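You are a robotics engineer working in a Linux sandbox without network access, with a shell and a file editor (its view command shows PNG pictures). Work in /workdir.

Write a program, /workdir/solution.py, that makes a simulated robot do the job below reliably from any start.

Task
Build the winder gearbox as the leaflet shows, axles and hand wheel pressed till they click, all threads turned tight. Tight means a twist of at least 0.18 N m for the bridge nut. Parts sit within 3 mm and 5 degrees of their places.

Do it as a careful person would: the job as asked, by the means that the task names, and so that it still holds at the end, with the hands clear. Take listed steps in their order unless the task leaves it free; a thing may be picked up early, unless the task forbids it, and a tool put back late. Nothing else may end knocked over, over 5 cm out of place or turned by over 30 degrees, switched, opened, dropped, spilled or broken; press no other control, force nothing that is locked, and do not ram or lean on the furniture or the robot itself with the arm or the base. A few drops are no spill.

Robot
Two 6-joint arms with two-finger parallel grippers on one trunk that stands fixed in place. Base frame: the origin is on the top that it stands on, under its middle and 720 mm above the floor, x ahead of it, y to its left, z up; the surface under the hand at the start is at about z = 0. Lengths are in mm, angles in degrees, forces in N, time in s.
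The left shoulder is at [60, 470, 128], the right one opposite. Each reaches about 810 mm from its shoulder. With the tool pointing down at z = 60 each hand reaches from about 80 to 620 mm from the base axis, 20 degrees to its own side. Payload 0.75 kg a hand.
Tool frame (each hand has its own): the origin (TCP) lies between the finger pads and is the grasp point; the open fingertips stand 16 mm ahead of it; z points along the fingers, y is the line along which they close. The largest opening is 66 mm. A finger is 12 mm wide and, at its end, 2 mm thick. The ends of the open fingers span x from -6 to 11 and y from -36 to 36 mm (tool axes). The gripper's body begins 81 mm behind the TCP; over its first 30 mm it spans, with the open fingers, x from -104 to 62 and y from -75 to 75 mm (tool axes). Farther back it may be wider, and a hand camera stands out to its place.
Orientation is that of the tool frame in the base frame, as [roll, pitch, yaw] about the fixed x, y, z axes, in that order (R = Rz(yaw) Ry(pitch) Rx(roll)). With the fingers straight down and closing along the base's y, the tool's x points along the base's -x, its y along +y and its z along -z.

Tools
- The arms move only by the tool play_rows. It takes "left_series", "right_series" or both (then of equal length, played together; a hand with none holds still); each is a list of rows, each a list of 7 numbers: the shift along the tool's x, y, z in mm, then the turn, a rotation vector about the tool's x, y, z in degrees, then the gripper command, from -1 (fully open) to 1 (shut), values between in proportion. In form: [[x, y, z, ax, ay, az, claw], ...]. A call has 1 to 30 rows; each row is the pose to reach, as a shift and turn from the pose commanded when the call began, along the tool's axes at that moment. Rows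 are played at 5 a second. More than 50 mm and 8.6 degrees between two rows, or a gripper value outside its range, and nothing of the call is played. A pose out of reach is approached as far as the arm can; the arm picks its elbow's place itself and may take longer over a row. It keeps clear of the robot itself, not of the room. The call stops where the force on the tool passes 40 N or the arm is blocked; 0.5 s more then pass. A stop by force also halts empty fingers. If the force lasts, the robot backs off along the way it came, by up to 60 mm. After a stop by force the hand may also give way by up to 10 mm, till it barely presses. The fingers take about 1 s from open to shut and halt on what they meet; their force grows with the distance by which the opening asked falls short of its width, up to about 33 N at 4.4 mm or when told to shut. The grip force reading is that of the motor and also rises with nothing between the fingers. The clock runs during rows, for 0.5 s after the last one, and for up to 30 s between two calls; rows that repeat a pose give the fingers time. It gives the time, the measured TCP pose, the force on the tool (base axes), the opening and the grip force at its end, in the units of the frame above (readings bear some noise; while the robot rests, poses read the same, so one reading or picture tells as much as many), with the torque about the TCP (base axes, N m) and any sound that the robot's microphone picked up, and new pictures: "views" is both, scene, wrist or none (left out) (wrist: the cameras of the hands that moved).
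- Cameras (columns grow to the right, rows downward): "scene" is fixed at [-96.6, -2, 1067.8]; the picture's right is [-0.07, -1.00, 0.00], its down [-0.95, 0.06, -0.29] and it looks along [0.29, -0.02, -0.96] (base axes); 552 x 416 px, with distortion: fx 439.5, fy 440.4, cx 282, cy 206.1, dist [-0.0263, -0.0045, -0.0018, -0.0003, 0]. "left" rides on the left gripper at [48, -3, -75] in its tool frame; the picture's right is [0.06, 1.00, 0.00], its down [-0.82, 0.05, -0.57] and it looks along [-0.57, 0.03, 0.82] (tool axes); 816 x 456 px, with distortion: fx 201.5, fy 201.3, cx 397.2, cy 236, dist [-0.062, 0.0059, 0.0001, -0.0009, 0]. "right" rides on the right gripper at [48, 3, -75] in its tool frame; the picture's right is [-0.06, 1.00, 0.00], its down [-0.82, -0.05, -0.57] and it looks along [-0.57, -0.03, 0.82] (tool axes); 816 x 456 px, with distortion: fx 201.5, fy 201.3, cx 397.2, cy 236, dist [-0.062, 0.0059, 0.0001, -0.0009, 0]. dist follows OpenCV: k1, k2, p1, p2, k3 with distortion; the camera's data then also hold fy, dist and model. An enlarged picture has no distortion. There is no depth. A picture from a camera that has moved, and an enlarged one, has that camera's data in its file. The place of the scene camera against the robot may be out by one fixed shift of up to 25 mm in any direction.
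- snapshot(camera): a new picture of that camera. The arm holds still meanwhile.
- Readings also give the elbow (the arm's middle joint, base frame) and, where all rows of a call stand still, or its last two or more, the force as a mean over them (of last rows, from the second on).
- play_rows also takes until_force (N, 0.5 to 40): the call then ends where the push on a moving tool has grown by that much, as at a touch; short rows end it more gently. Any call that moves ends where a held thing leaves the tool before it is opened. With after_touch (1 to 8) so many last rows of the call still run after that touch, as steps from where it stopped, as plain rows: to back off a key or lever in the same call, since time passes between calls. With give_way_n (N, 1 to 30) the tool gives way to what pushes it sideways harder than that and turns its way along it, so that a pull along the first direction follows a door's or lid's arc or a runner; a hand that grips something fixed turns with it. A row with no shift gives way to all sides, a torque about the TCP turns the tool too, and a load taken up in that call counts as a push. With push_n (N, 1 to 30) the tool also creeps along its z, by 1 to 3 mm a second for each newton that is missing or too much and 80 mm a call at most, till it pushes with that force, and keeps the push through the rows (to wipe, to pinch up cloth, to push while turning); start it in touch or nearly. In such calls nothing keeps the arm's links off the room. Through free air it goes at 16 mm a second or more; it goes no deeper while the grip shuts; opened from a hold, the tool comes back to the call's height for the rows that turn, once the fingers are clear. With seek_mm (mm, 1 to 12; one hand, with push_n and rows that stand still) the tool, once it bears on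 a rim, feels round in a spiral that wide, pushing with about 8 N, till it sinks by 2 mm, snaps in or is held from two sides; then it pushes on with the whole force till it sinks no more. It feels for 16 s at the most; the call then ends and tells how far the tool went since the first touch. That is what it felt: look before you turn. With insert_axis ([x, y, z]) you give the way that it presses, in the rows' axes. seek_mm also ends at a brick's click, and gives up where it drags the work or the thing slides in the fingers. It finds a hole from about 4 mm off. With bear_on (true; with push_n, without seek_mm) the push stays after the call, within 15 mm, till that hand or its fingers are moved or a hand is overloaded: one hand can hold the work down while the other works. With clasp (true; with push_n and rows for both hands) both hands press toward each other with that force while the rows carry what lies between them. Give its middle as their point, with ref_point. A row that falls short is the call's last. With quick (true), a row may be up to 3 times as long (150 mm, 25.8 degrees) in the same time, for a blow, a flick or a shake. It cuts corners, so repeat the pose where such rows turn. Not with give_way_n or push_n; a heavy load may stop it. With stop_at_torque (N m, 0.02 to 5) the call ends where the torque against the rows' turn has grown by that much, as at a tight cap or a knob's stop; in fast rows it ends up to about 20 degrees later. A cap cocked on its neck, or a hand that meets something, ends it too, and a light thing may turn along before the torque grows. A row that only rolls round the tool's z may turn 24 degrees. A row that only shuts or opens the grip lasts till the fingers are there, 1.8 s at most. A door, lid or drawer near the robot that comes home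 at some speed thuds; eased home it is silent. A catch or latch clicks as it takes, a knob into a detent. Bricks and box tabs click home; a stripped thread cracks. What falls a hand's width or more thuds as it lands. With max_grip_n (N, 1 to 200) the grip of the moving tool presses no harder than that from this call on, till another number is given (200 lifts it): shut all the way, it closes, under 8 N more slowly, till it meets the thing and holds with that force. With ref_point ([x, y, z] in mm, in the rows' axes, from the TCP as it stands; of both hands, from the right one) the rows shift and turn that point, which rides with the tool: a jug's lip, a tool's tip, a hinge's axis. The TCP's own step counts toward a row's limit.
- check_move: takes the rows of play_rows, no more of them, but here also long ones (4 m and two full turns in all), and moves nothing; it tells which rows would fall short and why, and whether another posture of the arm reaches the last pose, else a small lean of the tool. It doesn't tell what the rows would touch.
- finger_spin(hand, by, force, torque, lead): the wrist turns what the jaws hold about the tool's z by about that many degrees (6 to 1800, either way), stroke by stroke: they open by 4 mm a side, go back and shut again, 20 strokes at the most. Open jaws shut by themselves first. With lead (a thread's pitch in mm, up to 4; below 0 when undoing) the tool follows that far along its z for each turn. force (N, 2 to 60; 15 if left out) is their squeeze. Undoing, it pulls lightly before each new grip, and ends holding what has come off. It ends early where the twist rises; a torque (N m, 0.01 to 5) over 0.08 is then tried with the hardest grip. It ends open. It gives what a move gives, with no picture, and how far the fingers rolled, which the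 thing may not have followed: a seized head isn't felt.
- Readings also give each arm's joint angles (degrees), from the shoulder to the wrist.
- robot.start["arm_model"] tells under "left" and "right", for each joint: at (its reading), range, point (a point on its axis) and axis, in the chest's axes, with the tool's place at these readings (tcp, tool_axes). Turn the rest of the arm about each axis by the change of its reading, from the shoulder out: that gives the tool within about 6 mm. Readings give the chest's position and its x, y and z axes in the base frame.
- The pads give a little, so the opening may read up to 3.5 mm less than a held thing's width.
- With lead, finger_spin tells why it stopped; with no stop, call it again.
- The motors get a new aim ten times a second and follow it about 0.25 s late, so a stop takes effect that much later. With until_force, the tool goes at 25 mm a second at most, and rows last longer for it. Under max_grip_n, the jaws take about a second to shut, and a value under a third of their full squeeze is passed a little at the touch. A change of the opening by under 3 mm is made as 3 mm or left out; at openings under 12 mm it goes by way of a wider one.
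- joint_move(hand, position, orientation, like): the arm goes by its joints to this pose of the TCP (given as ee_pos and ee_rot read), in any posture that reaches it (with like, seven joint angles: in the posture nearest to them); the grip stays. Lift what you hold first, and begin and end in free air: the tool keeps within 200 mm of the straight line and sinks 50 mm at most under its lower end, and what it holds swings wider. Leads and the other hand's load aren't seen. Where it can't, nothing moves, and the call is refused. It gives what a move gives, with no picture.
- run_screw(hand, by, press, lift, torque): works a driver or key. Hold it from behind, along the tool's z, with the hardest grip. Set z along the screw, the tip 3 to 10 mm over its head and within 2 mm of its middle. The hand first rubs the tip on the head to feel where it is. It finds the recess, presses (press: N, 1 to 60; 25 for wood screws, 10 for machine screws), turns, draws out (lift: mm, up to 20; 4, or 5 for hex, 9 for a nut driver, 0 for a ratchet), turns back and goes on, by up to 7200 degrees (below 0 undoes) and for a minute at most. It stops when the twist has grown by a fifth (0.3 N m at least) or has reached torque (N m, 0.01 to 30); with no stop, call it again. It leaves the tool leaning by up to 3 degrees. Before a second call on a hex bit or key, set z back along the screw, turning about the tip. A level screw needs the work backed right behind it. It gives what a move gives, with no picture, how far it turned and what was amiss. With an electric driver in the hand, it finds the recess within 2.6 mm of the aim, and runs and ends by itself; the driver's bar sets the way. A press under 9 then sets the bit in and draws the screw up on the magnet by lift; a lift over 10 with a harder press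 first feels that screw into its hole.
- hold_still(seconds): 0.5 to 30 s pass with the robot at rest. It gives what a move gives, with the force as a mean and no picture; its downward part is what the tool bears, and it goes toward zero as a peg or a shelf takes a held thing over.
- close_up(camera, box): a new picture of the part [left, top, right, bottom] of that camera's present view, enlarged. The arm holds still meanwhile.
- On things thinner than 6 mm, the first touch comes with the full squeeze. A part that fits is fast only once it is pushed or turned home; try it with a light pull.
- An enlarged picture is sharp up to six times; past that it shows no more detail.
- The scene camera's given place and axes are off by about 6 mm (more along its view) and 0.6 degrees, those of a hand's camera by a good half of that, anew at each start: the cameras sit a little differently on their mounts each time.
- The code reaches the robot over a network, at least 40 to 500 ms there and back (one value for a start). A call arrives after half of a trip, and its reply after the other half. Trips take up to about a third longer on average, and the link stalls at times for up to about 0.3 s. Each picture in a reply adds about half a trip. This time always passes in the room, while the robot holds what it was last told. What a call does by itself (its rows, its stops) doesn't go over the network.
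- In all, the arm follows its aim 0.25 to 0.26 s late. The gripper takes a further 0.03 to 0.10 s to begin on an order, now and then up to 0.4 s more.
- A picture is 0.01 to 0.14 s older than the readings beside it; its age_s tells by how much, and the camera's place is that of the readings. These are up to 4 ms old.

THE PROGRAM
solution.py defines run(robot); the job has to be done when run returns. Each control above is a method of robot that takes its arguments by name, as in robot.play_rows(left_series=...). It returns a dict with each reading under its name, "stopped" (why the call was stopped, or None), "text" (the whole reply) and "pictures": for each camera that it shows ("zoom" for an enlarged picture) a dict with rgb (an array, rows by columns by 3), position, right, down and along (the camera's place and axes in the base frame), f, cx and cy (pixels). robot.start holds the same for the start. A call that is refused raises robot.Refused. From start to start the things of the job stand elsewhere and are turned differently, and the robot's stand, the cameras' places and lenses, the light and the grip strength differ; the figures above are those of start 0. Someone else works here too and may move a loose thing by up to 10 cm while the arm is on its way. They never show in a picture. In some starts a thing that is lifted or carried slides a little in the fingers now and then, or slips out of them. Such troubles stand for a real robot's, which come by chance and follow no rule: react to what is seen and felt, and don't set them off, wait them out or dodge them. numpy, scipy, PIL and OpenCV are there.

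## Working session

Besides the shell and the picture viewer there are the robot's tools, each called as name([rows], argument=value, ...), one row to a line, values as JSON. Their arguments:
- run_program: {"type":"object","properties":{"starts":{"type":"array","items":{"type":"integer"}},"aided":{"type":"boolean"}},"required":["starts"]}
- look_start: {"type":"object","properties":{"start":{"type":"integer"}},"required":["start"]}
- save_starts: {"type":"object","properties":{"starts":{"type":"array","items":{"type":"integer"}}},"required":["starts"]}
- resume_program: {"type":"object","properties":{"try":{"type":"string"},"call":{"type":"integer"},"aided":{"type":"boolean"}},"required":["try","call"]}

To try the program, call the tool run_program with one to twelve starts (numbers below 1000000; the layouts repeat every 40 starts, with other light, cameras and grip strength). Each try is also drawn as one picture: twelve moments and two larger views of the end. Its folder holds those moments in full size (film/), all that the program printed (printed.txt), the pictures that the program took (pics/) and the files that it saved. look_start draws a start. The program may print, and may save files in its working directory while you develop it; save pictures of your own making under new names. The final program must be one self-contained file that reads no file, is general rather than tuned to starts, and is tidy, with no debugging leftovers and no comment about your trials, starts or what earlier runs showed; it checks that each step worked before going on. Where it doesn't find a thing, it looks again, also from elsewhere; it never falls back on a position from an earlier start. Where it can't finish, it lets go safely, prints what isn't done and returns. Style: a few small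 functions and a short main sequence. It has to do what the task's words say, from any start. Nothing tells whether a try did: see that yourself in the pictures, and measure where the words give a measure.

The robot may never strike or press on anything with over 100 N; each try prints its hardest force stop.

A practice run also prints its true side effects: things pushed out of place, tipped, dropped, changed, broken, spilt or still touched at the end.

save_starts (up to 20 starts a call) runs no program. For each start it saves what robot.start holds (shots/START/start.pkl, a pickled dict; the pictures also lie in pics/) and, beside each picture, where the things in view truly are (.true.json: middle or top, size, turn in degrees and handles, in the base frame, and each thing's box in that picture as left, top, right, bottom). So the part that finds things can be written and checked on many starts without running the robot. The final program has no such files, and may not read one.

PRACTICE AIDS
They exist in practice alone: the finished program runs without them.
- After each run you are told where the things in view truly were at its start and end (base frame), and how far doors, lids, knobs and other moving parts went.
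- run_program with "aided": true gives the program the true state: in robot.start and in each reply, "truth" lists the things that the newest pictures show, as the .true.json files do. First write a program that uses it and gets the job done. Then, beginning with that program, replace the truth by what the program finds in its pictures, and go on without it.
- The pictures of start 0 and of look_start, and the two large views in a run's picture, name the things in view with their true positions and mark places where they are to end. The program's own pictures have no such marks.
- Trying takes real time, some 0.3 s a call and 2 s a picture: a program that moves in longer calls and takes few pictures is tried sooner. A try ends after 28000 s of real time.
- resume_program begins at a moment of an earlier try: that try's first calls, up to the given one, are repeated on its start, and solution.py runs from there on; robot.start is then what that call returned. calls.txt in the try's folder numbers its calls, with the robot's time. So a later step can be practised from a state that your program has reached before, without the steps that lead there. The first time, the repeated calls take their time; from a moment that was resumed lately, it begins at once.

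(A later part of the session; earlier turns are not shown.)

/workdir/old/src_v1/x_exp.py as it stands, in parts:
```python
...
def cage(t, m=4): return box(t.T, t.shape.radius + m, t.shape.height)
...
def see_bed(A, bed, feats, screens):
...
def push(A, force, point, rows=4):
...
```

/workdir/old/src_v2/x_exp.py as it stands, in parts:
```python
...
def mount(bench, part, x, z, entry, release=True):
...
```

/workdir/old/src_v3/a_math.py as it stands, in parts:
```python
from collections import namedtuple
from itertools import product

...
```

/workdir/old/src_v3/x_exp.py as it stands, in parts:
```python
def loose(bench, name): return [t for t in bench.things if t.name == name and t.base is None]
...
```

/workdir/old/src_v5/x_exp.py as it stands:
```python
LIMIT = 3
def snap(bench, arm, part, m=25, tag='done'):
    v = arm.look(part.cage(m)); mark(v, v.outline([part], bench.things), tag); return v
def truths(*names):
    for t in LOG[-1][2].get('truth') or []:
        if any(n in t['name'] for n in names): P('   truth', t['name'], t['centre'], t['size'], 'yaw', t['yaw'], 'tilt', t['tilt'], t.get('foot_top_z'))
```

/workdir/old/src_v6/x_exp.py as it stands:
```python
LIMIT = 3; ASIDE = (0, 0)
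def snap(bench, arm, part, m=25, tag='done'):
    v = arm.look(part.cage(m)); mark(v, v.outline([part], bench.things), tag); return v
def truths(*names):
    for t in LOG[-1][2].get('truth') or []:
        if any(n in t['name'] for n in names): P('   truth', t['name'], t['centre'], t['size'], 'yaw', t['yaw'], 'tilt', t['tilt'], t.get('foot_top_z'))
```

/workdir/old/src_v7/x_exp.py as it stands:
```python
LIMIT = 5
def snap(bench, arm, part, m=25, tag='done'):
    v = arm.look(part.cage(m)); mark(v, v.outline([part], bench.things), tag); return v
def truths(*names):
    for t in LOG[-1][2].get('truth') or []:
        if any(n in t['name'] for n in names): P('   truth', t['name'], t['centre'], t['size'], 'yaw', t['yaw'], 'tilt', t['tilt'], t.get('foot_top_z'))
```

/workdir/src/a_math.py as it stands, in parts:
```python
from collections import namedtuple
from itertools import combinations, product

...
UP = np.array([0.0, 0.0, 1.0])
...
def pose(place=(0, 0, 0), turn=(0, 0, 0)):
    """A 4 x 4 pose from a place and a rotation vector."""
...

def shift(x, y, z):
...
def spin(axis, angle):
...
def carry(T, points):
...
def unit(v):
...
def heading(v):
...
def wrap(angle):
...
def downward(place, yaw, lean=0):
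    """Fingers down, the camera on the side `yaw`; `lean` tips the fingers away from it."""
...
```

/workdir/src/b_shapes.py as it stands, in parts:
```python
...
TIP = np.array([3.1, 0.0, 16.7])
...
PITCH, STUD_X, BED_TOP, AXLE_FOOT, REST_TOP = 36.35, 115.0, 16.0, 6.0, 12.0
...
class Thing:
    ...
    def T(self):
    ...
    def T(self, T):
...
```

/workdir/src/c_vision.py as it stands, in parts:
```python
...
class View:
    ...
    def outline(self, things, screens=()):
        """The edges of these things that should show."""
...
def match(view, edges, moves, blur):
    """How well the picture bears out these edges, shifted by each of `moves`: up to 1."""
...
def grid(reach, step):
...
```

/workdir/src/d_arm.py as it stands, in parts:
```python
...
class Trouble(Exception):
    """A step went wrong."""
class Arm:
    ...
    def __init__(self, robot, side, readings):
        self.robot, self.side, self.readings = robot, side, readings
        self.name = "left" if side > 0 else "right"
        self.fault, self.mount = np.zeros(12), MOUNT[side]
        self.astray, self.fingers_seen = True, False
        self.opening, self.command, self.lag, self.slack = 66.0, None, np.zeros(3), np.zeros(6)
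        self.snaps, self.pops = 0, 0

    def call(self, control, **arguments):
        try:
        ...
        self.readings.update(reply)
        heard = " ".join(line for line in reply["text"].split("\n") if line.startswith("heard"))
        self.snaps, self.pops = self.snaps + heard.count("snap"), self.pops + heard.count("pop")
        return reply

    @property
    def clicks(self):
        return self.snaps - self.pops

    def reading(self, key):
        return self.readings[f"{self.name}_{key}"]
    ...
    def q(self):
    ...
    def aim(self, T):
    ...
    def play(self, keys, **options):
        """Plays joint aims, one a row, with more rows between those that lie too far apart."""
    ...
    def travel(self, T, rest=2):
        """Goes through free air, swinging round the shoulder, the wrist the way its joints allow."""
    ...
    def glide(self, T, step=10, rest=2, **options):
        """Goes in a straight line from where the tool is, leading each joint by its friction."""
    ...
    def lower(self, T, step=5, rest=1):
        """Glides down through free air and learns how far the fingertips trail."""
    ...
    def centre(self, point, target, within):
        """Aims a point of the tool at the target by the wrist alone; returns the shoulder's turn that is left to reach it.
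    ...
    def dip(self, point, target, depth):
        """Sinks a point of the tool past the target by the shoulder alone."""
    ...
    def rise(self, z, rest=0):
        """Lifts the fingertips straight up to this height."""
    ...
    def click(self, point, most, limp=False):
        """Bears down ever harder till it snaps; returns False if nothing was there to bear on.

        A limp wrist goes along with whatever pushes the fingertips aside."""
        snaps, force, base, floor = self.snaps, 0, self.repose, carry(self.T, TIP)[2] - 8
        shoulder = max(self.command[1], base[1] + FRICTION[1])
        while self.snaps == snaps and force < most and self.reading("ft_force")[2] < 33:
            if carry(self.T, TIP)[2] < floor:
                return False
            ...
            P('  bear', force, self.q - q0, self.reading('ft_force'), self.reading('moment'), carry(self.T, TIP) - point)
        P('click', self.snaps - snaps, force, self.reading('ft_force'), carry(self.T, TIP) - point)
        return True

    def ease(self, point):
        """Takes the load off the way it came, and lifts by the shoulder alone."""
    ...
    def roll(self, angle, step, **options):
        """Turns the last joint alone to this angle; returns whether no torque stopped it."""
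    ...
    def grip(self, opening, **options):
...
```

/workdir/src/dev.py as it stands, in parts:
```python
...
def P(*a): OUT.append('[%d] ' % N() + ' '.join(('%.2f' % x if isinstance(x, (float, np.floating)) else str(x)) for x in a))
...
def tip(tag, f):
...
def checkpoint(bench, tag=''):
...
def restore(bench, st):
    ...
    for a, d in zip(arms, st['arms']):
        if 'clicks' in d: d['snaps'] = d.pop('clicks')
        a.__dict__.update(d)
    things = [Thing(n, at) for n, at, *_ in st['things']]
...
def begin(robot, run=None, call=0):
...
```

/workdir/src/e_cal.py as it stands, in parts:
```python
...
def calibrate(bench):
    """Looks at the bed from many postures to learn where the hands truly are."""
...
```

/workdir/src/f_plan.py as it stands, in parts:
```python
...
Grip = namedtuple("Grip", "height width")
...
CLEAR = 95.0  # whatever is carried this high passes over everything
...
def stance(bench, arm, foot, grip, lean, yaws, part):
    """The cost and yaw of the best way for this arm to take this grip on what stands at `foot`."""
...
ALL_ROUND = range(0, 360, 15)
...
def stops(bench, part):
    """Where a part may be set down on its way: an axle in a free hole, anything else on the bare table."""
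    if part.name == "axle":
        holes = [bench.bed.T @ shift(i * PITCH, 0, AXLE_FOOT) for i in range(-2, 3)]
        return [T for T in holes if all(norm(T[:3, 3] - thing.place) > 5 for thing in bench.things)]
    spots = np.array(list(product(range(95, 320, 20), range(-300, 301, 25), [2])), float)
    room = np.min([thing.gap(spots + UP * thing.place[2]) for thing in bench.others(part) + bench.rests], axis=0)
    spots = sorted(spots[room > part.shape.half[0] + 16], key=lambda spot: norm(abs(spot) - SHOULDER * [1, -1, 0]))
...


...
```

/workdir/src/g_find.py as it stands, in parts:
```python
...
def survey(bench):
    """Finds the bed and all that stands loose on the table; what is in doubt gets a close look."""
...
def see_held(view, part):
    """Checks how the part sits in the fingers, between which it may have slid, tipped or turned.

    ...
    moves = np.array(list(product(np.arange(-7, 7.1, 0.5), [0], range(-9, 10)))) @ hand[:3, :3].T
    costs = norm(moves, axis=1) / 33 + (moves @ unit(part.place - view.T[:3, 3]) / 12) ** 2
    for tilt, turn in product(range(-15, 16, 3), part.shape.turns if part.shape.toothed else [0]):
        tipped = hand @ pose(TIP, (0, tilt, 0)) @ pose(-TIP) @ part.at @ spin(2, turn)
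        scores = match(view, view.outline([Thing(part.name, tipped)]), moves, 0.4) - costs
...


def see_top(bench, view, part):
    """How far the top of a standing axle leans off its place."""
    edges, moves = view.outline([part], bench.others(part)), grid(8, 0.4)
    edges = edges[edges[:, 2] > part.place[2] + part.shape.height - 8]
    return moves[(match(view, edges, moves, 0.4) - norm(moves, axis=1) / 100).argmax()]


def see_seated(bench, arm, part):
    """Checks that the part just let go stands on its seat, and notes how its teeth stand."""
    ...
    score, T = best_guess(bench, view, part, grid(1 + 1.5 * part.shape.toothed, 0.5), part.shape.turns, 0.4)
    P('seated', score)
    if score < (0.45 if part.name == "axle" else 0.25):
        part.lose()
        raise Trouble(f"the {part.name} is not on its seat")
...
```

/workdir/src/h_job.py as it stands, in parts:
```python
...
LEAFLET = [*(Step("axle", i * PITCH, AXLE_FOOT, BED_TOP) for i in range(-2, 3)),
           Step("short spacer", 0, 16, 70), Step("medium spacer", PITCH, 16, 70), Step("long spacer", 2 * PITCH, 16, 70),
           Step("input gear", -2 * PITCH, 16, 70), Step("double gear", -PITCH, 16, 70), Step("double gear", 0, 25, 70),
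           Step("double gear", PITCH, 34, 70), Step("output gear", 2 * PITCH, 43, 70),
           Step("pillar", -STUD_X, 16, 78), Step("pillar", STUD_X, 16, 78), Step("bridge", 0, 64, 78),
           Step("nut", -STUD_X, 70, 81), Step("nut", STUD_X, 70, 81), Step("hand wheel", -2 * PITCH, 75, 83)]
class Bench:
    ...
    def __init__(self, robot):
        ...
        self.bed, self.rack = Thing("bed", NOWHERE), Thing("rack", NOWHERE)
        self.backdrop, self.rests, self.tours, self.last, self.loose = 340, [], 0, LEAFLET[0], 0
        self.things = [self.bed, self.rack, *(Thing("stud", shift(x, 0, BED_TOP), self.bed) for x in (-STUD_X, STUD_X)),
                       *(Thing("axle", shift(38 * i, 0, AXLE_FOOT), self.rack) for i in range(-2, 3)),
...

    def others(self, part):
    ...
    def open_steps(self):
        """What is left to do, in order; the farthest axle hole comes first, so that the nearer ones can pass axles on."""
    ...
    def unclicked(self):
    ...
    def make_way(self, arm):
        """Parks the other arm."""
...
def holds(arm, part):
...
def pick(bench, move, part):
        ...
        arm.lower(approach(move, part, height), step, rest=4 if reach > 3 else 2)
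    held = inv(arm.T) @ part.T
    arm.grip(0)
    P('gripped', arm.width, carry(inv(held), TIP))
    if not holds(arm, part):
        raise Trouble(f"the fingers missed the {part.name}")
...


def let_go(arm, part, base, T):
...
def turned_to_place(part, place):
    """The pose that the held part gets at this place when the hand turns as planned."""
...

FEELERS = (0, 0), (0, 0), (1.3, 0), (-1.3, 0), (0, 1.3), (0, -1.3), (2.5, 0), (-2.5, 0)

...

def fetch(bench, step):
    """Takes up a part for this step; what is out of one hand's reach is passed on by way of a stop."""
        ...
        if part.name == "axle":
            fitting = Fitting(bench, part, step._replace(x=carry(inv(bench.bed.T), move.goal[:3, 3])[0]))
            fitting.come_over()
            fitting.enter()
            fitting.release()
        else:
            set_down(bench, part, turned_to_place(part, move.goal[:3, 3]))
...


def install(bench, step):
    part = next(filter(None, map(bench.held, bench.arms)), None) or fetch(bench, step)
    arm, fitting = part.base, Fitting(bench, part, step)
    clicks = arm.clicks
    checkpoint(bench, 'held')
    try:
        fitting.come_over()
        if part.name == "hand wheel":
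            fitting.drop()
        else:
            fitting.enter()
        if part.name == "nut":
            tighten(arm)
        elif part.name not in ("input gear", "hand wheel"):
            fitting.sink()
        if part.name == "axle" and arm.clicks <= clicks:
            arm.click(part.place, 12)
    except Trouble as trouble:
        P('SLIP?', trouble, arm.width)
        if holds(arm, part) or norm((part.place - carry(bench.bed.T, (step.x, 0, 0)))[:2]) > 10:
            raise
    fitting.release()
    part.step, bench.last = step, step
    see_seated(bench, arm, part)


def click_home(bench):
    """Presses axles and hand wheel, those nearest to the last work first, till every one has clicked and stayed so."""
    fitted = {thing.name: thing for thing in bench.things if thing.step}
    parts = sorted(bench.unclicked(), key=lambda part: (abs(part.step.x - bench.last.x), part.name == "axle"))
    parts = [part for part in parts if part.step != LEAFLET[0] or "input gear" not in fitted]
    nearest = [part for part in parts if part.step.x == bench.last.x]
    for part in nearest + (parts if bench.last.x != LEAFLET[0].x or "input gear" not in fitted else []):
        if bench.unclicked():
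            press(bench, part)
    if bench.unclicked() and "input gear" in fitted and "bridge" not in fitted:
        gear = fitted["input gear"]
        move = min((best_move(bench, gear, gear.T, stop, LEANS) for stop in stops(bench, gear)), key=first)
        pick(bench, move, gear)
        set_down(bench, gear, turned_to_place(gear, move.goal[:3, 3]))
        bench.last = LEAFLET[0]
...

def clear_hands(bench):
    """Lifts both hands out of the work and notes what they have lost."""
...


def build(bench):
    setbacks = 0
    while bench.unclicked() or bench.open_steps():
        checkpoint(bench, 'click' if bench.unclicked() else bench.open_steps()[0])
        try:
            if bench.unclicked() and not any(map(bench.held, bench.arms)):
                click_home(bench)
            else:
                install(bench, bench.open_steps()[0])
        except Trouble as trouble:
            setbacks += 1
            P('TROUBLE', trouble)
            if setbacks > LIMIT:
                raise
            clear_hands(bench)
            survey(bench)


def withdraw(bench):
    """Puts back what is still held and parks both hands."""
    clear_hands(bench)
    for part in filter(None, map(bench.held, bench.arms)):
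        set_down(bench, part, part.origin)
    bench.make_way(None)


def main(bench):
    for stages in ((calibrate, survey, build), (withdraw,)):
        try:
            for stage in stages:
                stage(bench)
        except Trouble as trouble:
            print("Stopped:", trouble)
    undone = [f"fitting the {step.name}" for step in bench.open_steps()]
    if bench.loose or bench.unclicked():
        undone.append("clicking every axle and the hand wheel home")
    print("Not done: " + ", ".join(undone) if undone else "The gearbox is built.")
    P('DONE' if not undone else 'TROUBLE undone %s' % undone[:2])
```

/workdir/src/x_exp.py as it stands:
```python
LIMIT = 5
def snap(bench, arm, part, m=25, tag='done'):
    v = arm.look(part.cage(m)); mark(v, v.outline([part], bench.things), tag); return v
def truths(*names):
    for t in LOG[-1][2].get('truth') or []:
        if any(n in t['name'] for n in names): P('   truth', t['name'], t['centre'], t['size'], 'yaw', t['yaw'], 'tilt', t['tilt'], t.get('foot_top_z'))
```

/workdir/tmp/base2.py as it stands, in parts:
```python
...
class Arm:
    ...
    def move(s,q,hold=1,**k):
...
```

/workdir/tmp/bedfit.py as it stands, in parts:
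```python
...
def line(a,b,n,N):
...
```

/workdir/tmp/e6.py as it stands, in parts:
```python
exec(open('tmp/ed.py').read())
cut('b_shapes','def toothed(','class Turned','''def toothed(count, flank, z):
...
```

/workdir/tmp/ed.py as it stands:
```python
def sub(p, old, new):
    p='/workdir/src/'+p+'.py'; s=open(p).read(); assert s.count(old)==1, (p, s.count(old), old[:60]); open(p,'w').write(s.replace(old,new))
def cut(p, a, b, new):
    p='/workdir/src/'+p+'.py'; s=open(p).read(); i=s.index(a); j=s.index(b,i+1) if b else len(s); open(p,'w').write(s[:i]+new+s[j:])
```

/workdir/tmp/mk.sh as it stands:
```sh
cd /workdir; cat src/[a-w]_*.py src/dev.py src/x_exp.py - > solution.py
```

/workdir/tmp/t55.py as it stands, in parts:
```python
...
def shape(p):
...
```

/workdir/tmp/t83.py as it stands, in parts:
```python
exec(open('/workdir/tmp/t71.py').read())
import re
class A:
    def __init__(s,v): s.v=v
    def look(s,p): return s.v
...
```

```bash
cd /workdir && cat > tmp/e7.py <<'EOF'
exec(open('tmp/ed.py').read())
sub('d_arm','''        heard = " ".join(line for line in reply["text"].split("\\n") if line.startswith("heard"))
        self.snaps, self.pops = self.snaps + heard.count("snap"), self.pops + heard.count("pop")
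        return reply

    @property
    def clicks(self):
        return self.snaps - self.pops
''','''        for sound in re.findall("snap|pop", " ".join(re.findall("^heard.*", reply["text"], re.MULTILINE))):
            self.snapped = sound == "snap"
            self.clicks += 1 if self.snapped else -1
            self.pops += not self.snapped
        return reply
''')
sub('a_math','from collections import','import re\nfrom collections import')
sub('a_math','from itertools import combinations, product','from itertools import product')
sub('d_arm','self.snaps, self.pops = 0, 0','self.clicks, self.pops, self.snapped = 0, 0, False')
sub('d_arm','''        snaps, force, base, floor = self.snaps, 0, self.repose, carry(self.T, TIP)[2] - 8''','''        force, base, floor = 0, self.repose, carry(self.T, TIP)[2] - 8''')
sub('d_arm','while self.snaps == snaps and','while not self.snapped and')
sub('d_arm',"P('click', self.snaps - snaps,","P('click', self.snapped,")
sub('dev','''        if 'clicks' in d: d['snaps'] = d.pop('clicks')
''','''        if 'snaps' in d: d['clicks'] = d.pop('snaps') - d.get('pops', 0)
''')
sub('g_find','''    costs = norm(moves, axis=1) / 33 + (moves @ unit(part.place - view.T[:3, 3]) / 12) ** 2
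''','''    costs = norm(moves, axis=1) / 33 + (moves @ unit(part.place - view.T[:3, 3]) / 12) ** 2
    costs *= 1 if part.name in ("axle", "nut", "short spacer") else 0.25
''')
sub('g_find','''    """How far the top of a standing axle leans off its place."""
    edges, moves = view.outline([part], bench.others(part)), grid(8, 0.4)
    edges = edges[edges[:, 2] > part.place[2] + part.shape.height - 8]
    return moves[(match(view, edges, moves, 0.4) - norm(moves, axis=1) / 100).argmax()]
''','''    """Finds the top of a standing axle, which leans till it has clicked: (score, how far off its place)."""
    edges, moves = view.outline([part], bench.others(part)), grid(8, 0.4)
    edges = edges[edges[:, 2] > part.place[2] + part.shape.height - 8]
    return max(zip(match(view, edges, moves, 0.4) - norm(moves, axis=1) / 100, moves), key=first)
''')
sub('g_find','''    P('seated', score)
    if score < (0.45 if part.name == "axle" else 0.25):
''','''    if part.name == "axle":
        score = arm.snapped + see_top(bench, view, part)[0]
    P('seated', score)
    if score < 0.25:
''')

sub('h_job','''        self.backdrop, self.rests, self.tours, self.last, self.loose = 340, [], 0, LEAFLET[0], 0
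''','''        self.backdrop, self.rests, self.tours, self.calibrated = 340, [], 0, False
        self.last, self.loose, self.slack_nuts = LEAFLET[0], 0, 0
''')
sub('h_job','''    held = inv(arm.T) @ part.T
    arm.grip(0)
''','''    arm.grip(0)
    held = inv(arm.T) @ part.T
''')
cut('h_job','FEELERS =','def fetch(','''FEELERS = (0, 0), (0, 0), (1.3, 0), (-1.3, 0), (0, 1.3), (0, -1.3), (2.5, 0), (-2.5, 0), (3.7, 0), (-3.7, 0)


class Fitting:
    """A held part on its way to its seat on the bed."""

    def __init__(self, bench, part, step):
        self.bench, self.arm, self.part, self.step = bench, part.base, part, step
        self.arm.snapped = False

    @property
    def seat(self):
        """The part's pose on the bed: turned as the hand was planned to stand, and so that its teeth mesh."""
        bed, place = self.bench.bed.T, (self.step.x, 0, self.step.z)
        yaw = heading((inv(bed) @ turned_to_place(self.part, carry(bed, place)))[:3, 0]) * (self.part.name != "bridge")
        for gear in self.bench.things if "gear" in self.part.name else ():
            if gear.step and gear.shape.toothed and abs(gear.step.x + PITCH - self.step.x) < 1:
                yaw -= wrap(24 * yaw + 12 * heading(gear.at[:3, 0]) + 180) / 24
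        return pose(place, (0, 0, yaw))

    @property
    def height(self):
        return carry(inv(self.bench.bed.T), self.part.place)[2]

    @property
    def clicked(self):
        return self.part.name == "axle" and self.arm.snapped

    @property
    def entered(self):
        return self.clicked or self.height < self.step.entry - (1.2 if self.part.name == "nut" else 3.5)

    def hand(self, z, turn=0):
        return self.bench.bed.T @ shift(0, 0, z - self.step.z) @ self.seat @ spin(2, turn) @ inv(self.part.at)

    def come_over(self):
        self.bench.make_way(self.arm)
        self.arm.travel(self.hand(max(CLEAR, self.step.entry + 34)), rest=0)

    def line_up(self, above):
        """Holds the part over its seat and looks at both in one picture."""
        arm, part, bed = self.arm, self.part, self.bench.bed
        arm.glide(self.hand(self.step.entry + above), step=12, rest=4)
        if part.name == "input gear":
            arm.grip(0, max_grip_n=3)
        if not holds(arm, part):
            raise Trouble(f"the {part.name} has slipped")
        view = arm.look(np.vstack([part.cage(6), carry(bed.T, grid(42, 84) + (self.step.x, 0, BED_TOP))]))
        see_held(view, part)
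        see_bed(self.bench, view)

    def touch(self, aside):
        """Lowers the part onto its pin or hole, so far off the middle."""
        point, entry = self.part.at[:3, 3], self.step.entry
        self.arm.lower(self.hand(entry + 5) @ shift(*aside, 0), rest=2)
        self.arm.dip(point, carry(self.hand(entry) @ shift(*aside, 0), point), 7)

    def gauge(self):
        """The part rests at the entry's height, which tells how far off it sits along the camera's line of sight."""
        sight = self.part.place - carry(self.arm.T, self.arm.mount[:3, 3])
        tip('gauge', self)
        self.part.T = pose(sight * (self.step.entry - self.height) / sight[2]) @ self.part.T
        self.arm.glide(self.hand(self.step.entry + 14), rest=0)

    def coax(self):
        """Works a part that has caught on the bevel further in."""
        arm = self.arm
        for force in (0, 0, 12, 0) if self.part.name != "input gear" else (0,):
            if self.entered:
                break
            if force:
                arm.glide(arm.T, rest=0)
                arm.push(force, self.part.place)
            else:
                arm.glide(pose(-UP * (3 + max(0, arm.lag[2]))) @ arm.T, step=2)
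            tip('coax', self)

    def enter(self):
        """Starts the part on its pin or in its hole, feeling round if it does not go at once."""
        part = self.part
        for aside in FEELERS:
            self.line_up(30 if part.name == "axle" else 18)
            if part.name == "nut":
                self.touch((0, 4.5))
                self.gauge()
            self.touch(aside)
            tip('enter', self)
            self.coax()
            if part.name == "input gear":
                see_held(self.arm.look(part.cage(12)), part)
            if self.entered:
                return
            if self.height > self.step.entry + 2:
                self.gauge()
        raise Trouble(f"the {part.name} does not go on")

    def drop(self):
        """Lets the part fall the last bit onto its pin, which a push aside would spring out of the bed."""
        arm, entry = self.arm, self.step.entry
        self.line_up(18)
        self.line_up(7)
        for _ in range(8):
            if not 2 < self.height - entry < 5:
                arm.glide(pose(UP * np.clip(entry + 3.5 - self.height, -2, 2)) @ arm.T, step=1)
            point = self.part.at[:3, 3]
            arm.centre(point, carry(self.hand(self.height), point), 0.35)
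            tip('drop', self)
            if self.height - entry < 6 and norm(carry(inv(self.bench.bed.T @ self.seat), self.part.place)[:2]) < 0.4:
                break
        arm.grip(arm.width + 5)

    def sink(self):
        """Lowers the part to its seat; a gear that lands on its neighbour's teeth is lifted and turned a little."""
        for turn, depth in ((0, 1), (5, 1), (-5, 1), (0, 5), (7.5, 5)):
            if turn and self.part.shape.toothed:
                self.arm.glide(self.hand(self.height + 3, turn), step=2, rest=1)
            self.arm.glide(self.hand(self.step.z - depth, turn * self.part.shape.toothed), step=8)
            tip('down' if (turn, depth) == (0, 1) else int(turn), self)
            if self.clicked or self.height < self.step.z + 4:
                return
        raise Trouble(f"the {self.part.name} does not go down")

    def release(self):
        let_go(self.arm, self.part, self.bench.bed, self.bench.bed.T @ self.seat)


THREAD = 2170  # degrees that a nut turns from the top of its stud down to the bridge
TIGHT = 0.27  # N m, with a margin for the reading's noise


def wrench(arm, drag):
    """Leans on the turn degree by degree; returns whether the twist outgrew the wrist's own drag by enough."""
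    for _ in range(15):
        arm.roll(arm.command[5] + 1, 2)
        if arm.reading("moment")[2] > drag + TIGHT:
            return True
    return False


def tighten(arm, nut):
    """Runs the held nut down its stud, stroke by stroke; returns whether it came tight."""
    start, turned, drag = arm.T, 0, [0.15]
    lowering = max(0, carry(inv(nut.T), carry(start, TIP))[2] - 5)
    arm.play([np.r_[arm.aim(pose(-2 * UP) @ start)[:5], arm.command[5]]])
    for _ in range(12):
        begun = arm.q[5]
        try:
            if arm.roll(150, 10.1 if turned < THREAD - 320 else 2.5, stop_at_torque=0.15):
                drag.append(arm.reading("moment")[2])
            elif turned + arm.q[5] - begun > THREAD - 600 and wrench(arm, np.median(drag)):
                P('tight', turned + arm.q[5] - begun, arm.reading('moment')[2], np.array(drag), carry(inv(start), arm.T[:3, 3]))
                return True
        except Trouble as trouble:
            print("Taking the nut afresh:", trouble)
        turned += arm.q[5] - begun
        P('turned', turned, carry(inv(start), arm.T[:3, 3]), arm.reading('ft_force'), arm.reading('moment')[2])
        grasp = pose(-UP * (lowering + min(turned, THREAD) / 360)) @ start
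        arm.grip(38)
        if arm.astray:
            arm.rise(CLEAR + 15)
            arm.travel(pose(UP * 20) @ grasp)
            arm.lower(grasp)
        arm.play([np.r_[arm.aim(pose(-2 * UP) @ grasp)[:5], arm.command[5]]])
        arm.roll(-150, 22)
        arm.grip(0)
        if not holds(arm, nut):
            break
    return False


def press(bench, part):
    """Presses on a part's top with the shut fingertips; returns whether it is home and has stayed so.

    The hand wheel is met with one edge, right on its middle, or the gear under it would pry its axle loose."""
    wheel = part.name == "hand wheel"
    lean, point = (3, TIP + (4, 0, 0)) if wheel else (0, TIP)

    def top(above=0):
        return carry(part.T, UP * (part.shape.height + above))

    def hand(above, aside=0):
        return downward(top(above) + aside, yaw, lean) @ pose(-point)

    _, yaw, arm = min(((*stance(bench, arm, top(), Grip(0, 0), lean, ALL_ROUND, part), arm) for arm in bench.arms), key=first)
    P('press', part.name, part.at[0, 3], arm.name, yaw)
    bench.make_way(arm)
    arm.opening, arm.snapped, pops = 0, False, arm.pops
    arm.travel(hand(35), rest=4)
    view = arm.look(carry(bench.bed.T, grid(42, 84) + (part.at[0, 3], 0, 40)))
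    see_bed(bench, view)
    leaning = np.zeros(3) if wheel else see_top(bench, view, part)[1]
    P('leaning', leaning)
    arm.lower(hand(20, leaning))
    arm.lower(hand(5, leaning), rest=2)
    arm.dip(point, top(1.5) + leaning, 0)
    if norm(leaning) > 2 and arm.click(top(), 3) and not arm.snapped:
        arm.centre(point, top(1), 1)
    met = arm.click(top(), 36 if wheel else 26, limp=wheel)
    P('pushed', (carry(arm.T, point) - top()) @ arm.T[:3, :3])
    arm.ease(top())
    arm.rise(CLEAR + 15)
    return met and arm.pops == pops


# ---------------------------------------------------------------- the job


''')
sub('h_job','''            fitting = Fitting(bench, part, step._replace(x=carry(inv(bench.bed.T), move.goal[:3, 3])[0]))
            fitting.come_over()
            fitting.enter()
            fitting.release()
''','''            fitting = Fitting(bench, part, LEAFLET[round(carry(inv(bench.bed.T), move.goal[:3, 3])[0] / PITCH) + 2])
            fitting.come_over()
            fitting.enter()
            fitting.release()
            part.step = fitting.step if fitting.clicked else None
''')
cut('h_job','def install(','def clear_hands','''def install(bench, step):
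    part = next(filter(None, map(bench.held, bench.arms)), None) or fetch(bench, step)
    arm, fitting = part.base, Fitting(bench, part, step)
    checkpoint(bench, 'held')
    try:
        fitting.come_over()
        if part.name == "hand wheel":
            fitting.drop()
        else:
            fitting.enter()
        if part.name not in ("input gear", "nut", "hand wheel") and not fitting.clicked:
            fitting.sink()
        if part.name == "axle":
            arm.click(part.place, 19)
    except Trouble as trouble:
        P('SLIP?', trouble, arm.width)
        fell_on = not holds(arm, part) and norm((part.place - carry(bench.bed.T, (step.x, 0, 0)))[:2]) < 10
        if not (fell_on or fitting.clicked):
            raise
    try:
        if part.name == "nut":
            bench.slack_nuts += 1
            bench.slack_nuts -= tighten(arm, part)
    finally:
        part.step, bench.last = step, step
        fitting.release()
    see_seated(bench, arm, part)


def click_home(bench):
    """Presses what may have come loose, nearest to the last work first, till every fit has clicked and stayed so."""
    covered = any(thing.name == "input gear" and thing.step for thing in bench.things)
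    parts = [part for part in bench.unclicked() if not (covered and part.step == LEAFLET[0])]
    for part in sorted(parts, key=lambda part: (abs(part.step.x - bench.last.x), part.name == "axle")):
        for _ in range(4):
            if not bench.unclicked() or press(bench, part):
                break
    if bench.unclicked():
        P('TROUBLE loose')
        bench.loose += 1


''')
cut('h_job','def build(','def withdraw','''def build(bench):
    while bench.unclicked() or bench.open_steps():
        checkpoint(bench, 'click' if bench.unclicked() else bench.open_steps()[0])
        if bench.unclicked() and not any(map(bench.held, bench.arms)):
            click_home(bench)
        else:
            install(bench, bench.open_steps()[0])


def work(bench):
    """Builds; after a setback it looks the table over and goes on."""
    for _ in range(LIMIT):
        try:
            if not bench.calibrated:
                calibrate(bench)
            survey(bench)
            build(bench)
            return
        except Trouble as trouble:
            print("Setback:", trouble)
            P('TROUBLE', trouble)
            clear_hands(bench)


''')
cut('h_job','def main(',None,'''def main(bench):
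    for stage in (work, withdraw):
        try:
            stage(bench)
        except Trouble as trouble:
            print("Stopped:", trouble)
    undone = [f"fitting the {step.name}" for step in bench.open_steps()]
    if bench.loose or bench.unclicked():
        undone.append("clicking every axle and the hand wheel home")
    if bench.slack_nuts:
        undone.append("turning both nuts tight")
    print("Not done: " + ", ".join(undone) if undone else "The gearbox is built.")
    P('DONE' if not undone else 'TROUBLE undone %s' % undone[:2])
''')
EOF
python3 tmp/e7.py; grep -n "combinations\|snaps" src/*.py; sed -i 's/^LIMIT = 5/LIMIT = 7/' src/x_exp.py
sh tmp/mk.sh <<'EOF'
@guarded
def run(robot):
    rb, arms, bench = begin(robot, '048_start7', 294)
    click_home(bench); truths('axle')
    install(bench, bench.open_steps()[0])
    click_home(bench); truths('axle')
    for i in range(3):
        press(bench, [t for t in bench.things if t.step == LEAFLET[1 + i]][0])
        if bench.unclicked(): click_home(bench)
EOF
```

```text
src/d_arm.py:158:        """Bears down ever harder till it snaps; returns False if nothing was there to bear on.
src/dev.py:44:        if 'snaps' in d: d['clicks'] = d.pop('snaps') - d.get('pops', 0)
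```

resume_program(try="048_start7", call=294, aided=true)

```text
start 7: the program ran to its end; ended at 814 s after 197 calls; force stops 0; side effects: none; picture: runs/049_start7/film.png
truly, at the start (base frame, mm): gearbox bed middle [312.0, -100.0, 39.0], turned -96.0 degrees; short spacer middle [185.0, 21.0, 4.0], turned 139.0 degrees; medium spacer middle [119.0, -95.0, 9.0], turned -4.0 degrees; long spacer middle [233.0, -70.0, 13.0], turned 125.0 degrees; input gear middle [253.0, -291.0, 34.0], turned 61.0 degrees; double gear middle [351.0, -373.0, 9.0], turned -53.0 degrees; double gear middle [163.0, -314.0, 9.0], turned -68.0 degrees; double gear middle [193.0, -406.0, 9.0], turned 10.0 degrees; output gear middle [109.0, -174.0, 10.0], turned -35.0 degrees; pillar middle [296.0, 338.0, 24.0], turned 126.0 degrees; pillar middle [238.0, 10.0, 24.0], turned -55.0 degrees; gearbox bridge middle [403.0, -128.0, 15.0], turned -88.0 degrees; gear axle middle [399.0, 258.0, 38.0], turned -98.0 degrees; gear axle middle [394.0, 220.0, 38.0], turned -98.0 degrees; gear axle middle [389.0, 183.0, 38.0], turned -98.0 degrees; gear axle middle [383.0, 145.0, 38.0], turned -98.0 degrees
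truly, at the end (base frame, mm): gearbox bed middle [312.0, -100.0, 39.0], turned -96.0 degrees; short spacer middle [312.0, -100.0, 20.0], turned 154.0 degrees; medium spacer middle [309.0, -136.0, 25.0], turned 9.0 degrees; long spacer middle [233.0, -70.0, 13.0], turned 125.0 degrees; input gear middle [253.0, -291.0, 34.0], turned 61.0 degrees; double gear middle [351.0, -373.0, 9.0], turned -53.0 degrees; double gear middle [163.0, -314.0, 9.0], turned -68.0 degrees; double gear middle [193.0, -406.0, 9.0], turned 10.0 degrees; output gear middle [109.0, -174.0, 10.0], turned -35.0 degrees; pillar middle [296.0, 338.0, 24.0], turned 126.0 degrees; pillar middle [238.0, 10.0, 24.0], turned -55.0 degrees; gearbox bridge middle [403.0, -128.0, 15.0], turned -88.0 degrees; gear axle middle [312.0, -100.0, 38.0], turned -110.0 degrees; gear axle middle [316.0, -64.0, 38.0], turned -102.0 degrees; gear axle middle [320.0, -28.0, 38.0], turned -117.0 degrees; gear axle middle [309.0, -136.0, 38.0], turned -111.0 degrees
```

```bash
cd /workdir && ls && ls runs | tail -5 && wc -l src/*.py && python3 tmp/brief.py 049 | head -80
```

```text
old
pics
runs
shots
solution.py
src
start0
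tmp
048_start5
048_start6
048_start7
048_start8
049_start7
  118 src/a_math.py
  167 src/b_shapes.py
  153 src/c_vision.py
  227 src/d_arm.py
   78 src/dev.py
   86 src/e_cal.py
  108 src/f_plan.py
  204 src/g_find.py
  463 src/h_job.py
    6 src/x_exp.py
 1610 total
049_start7  P0 snap pop. P36 snap P-36 pop P36 P72 P0 pop P0 snap P-36 snap P0 P36 pop P36 snap END@491 813.60 
```

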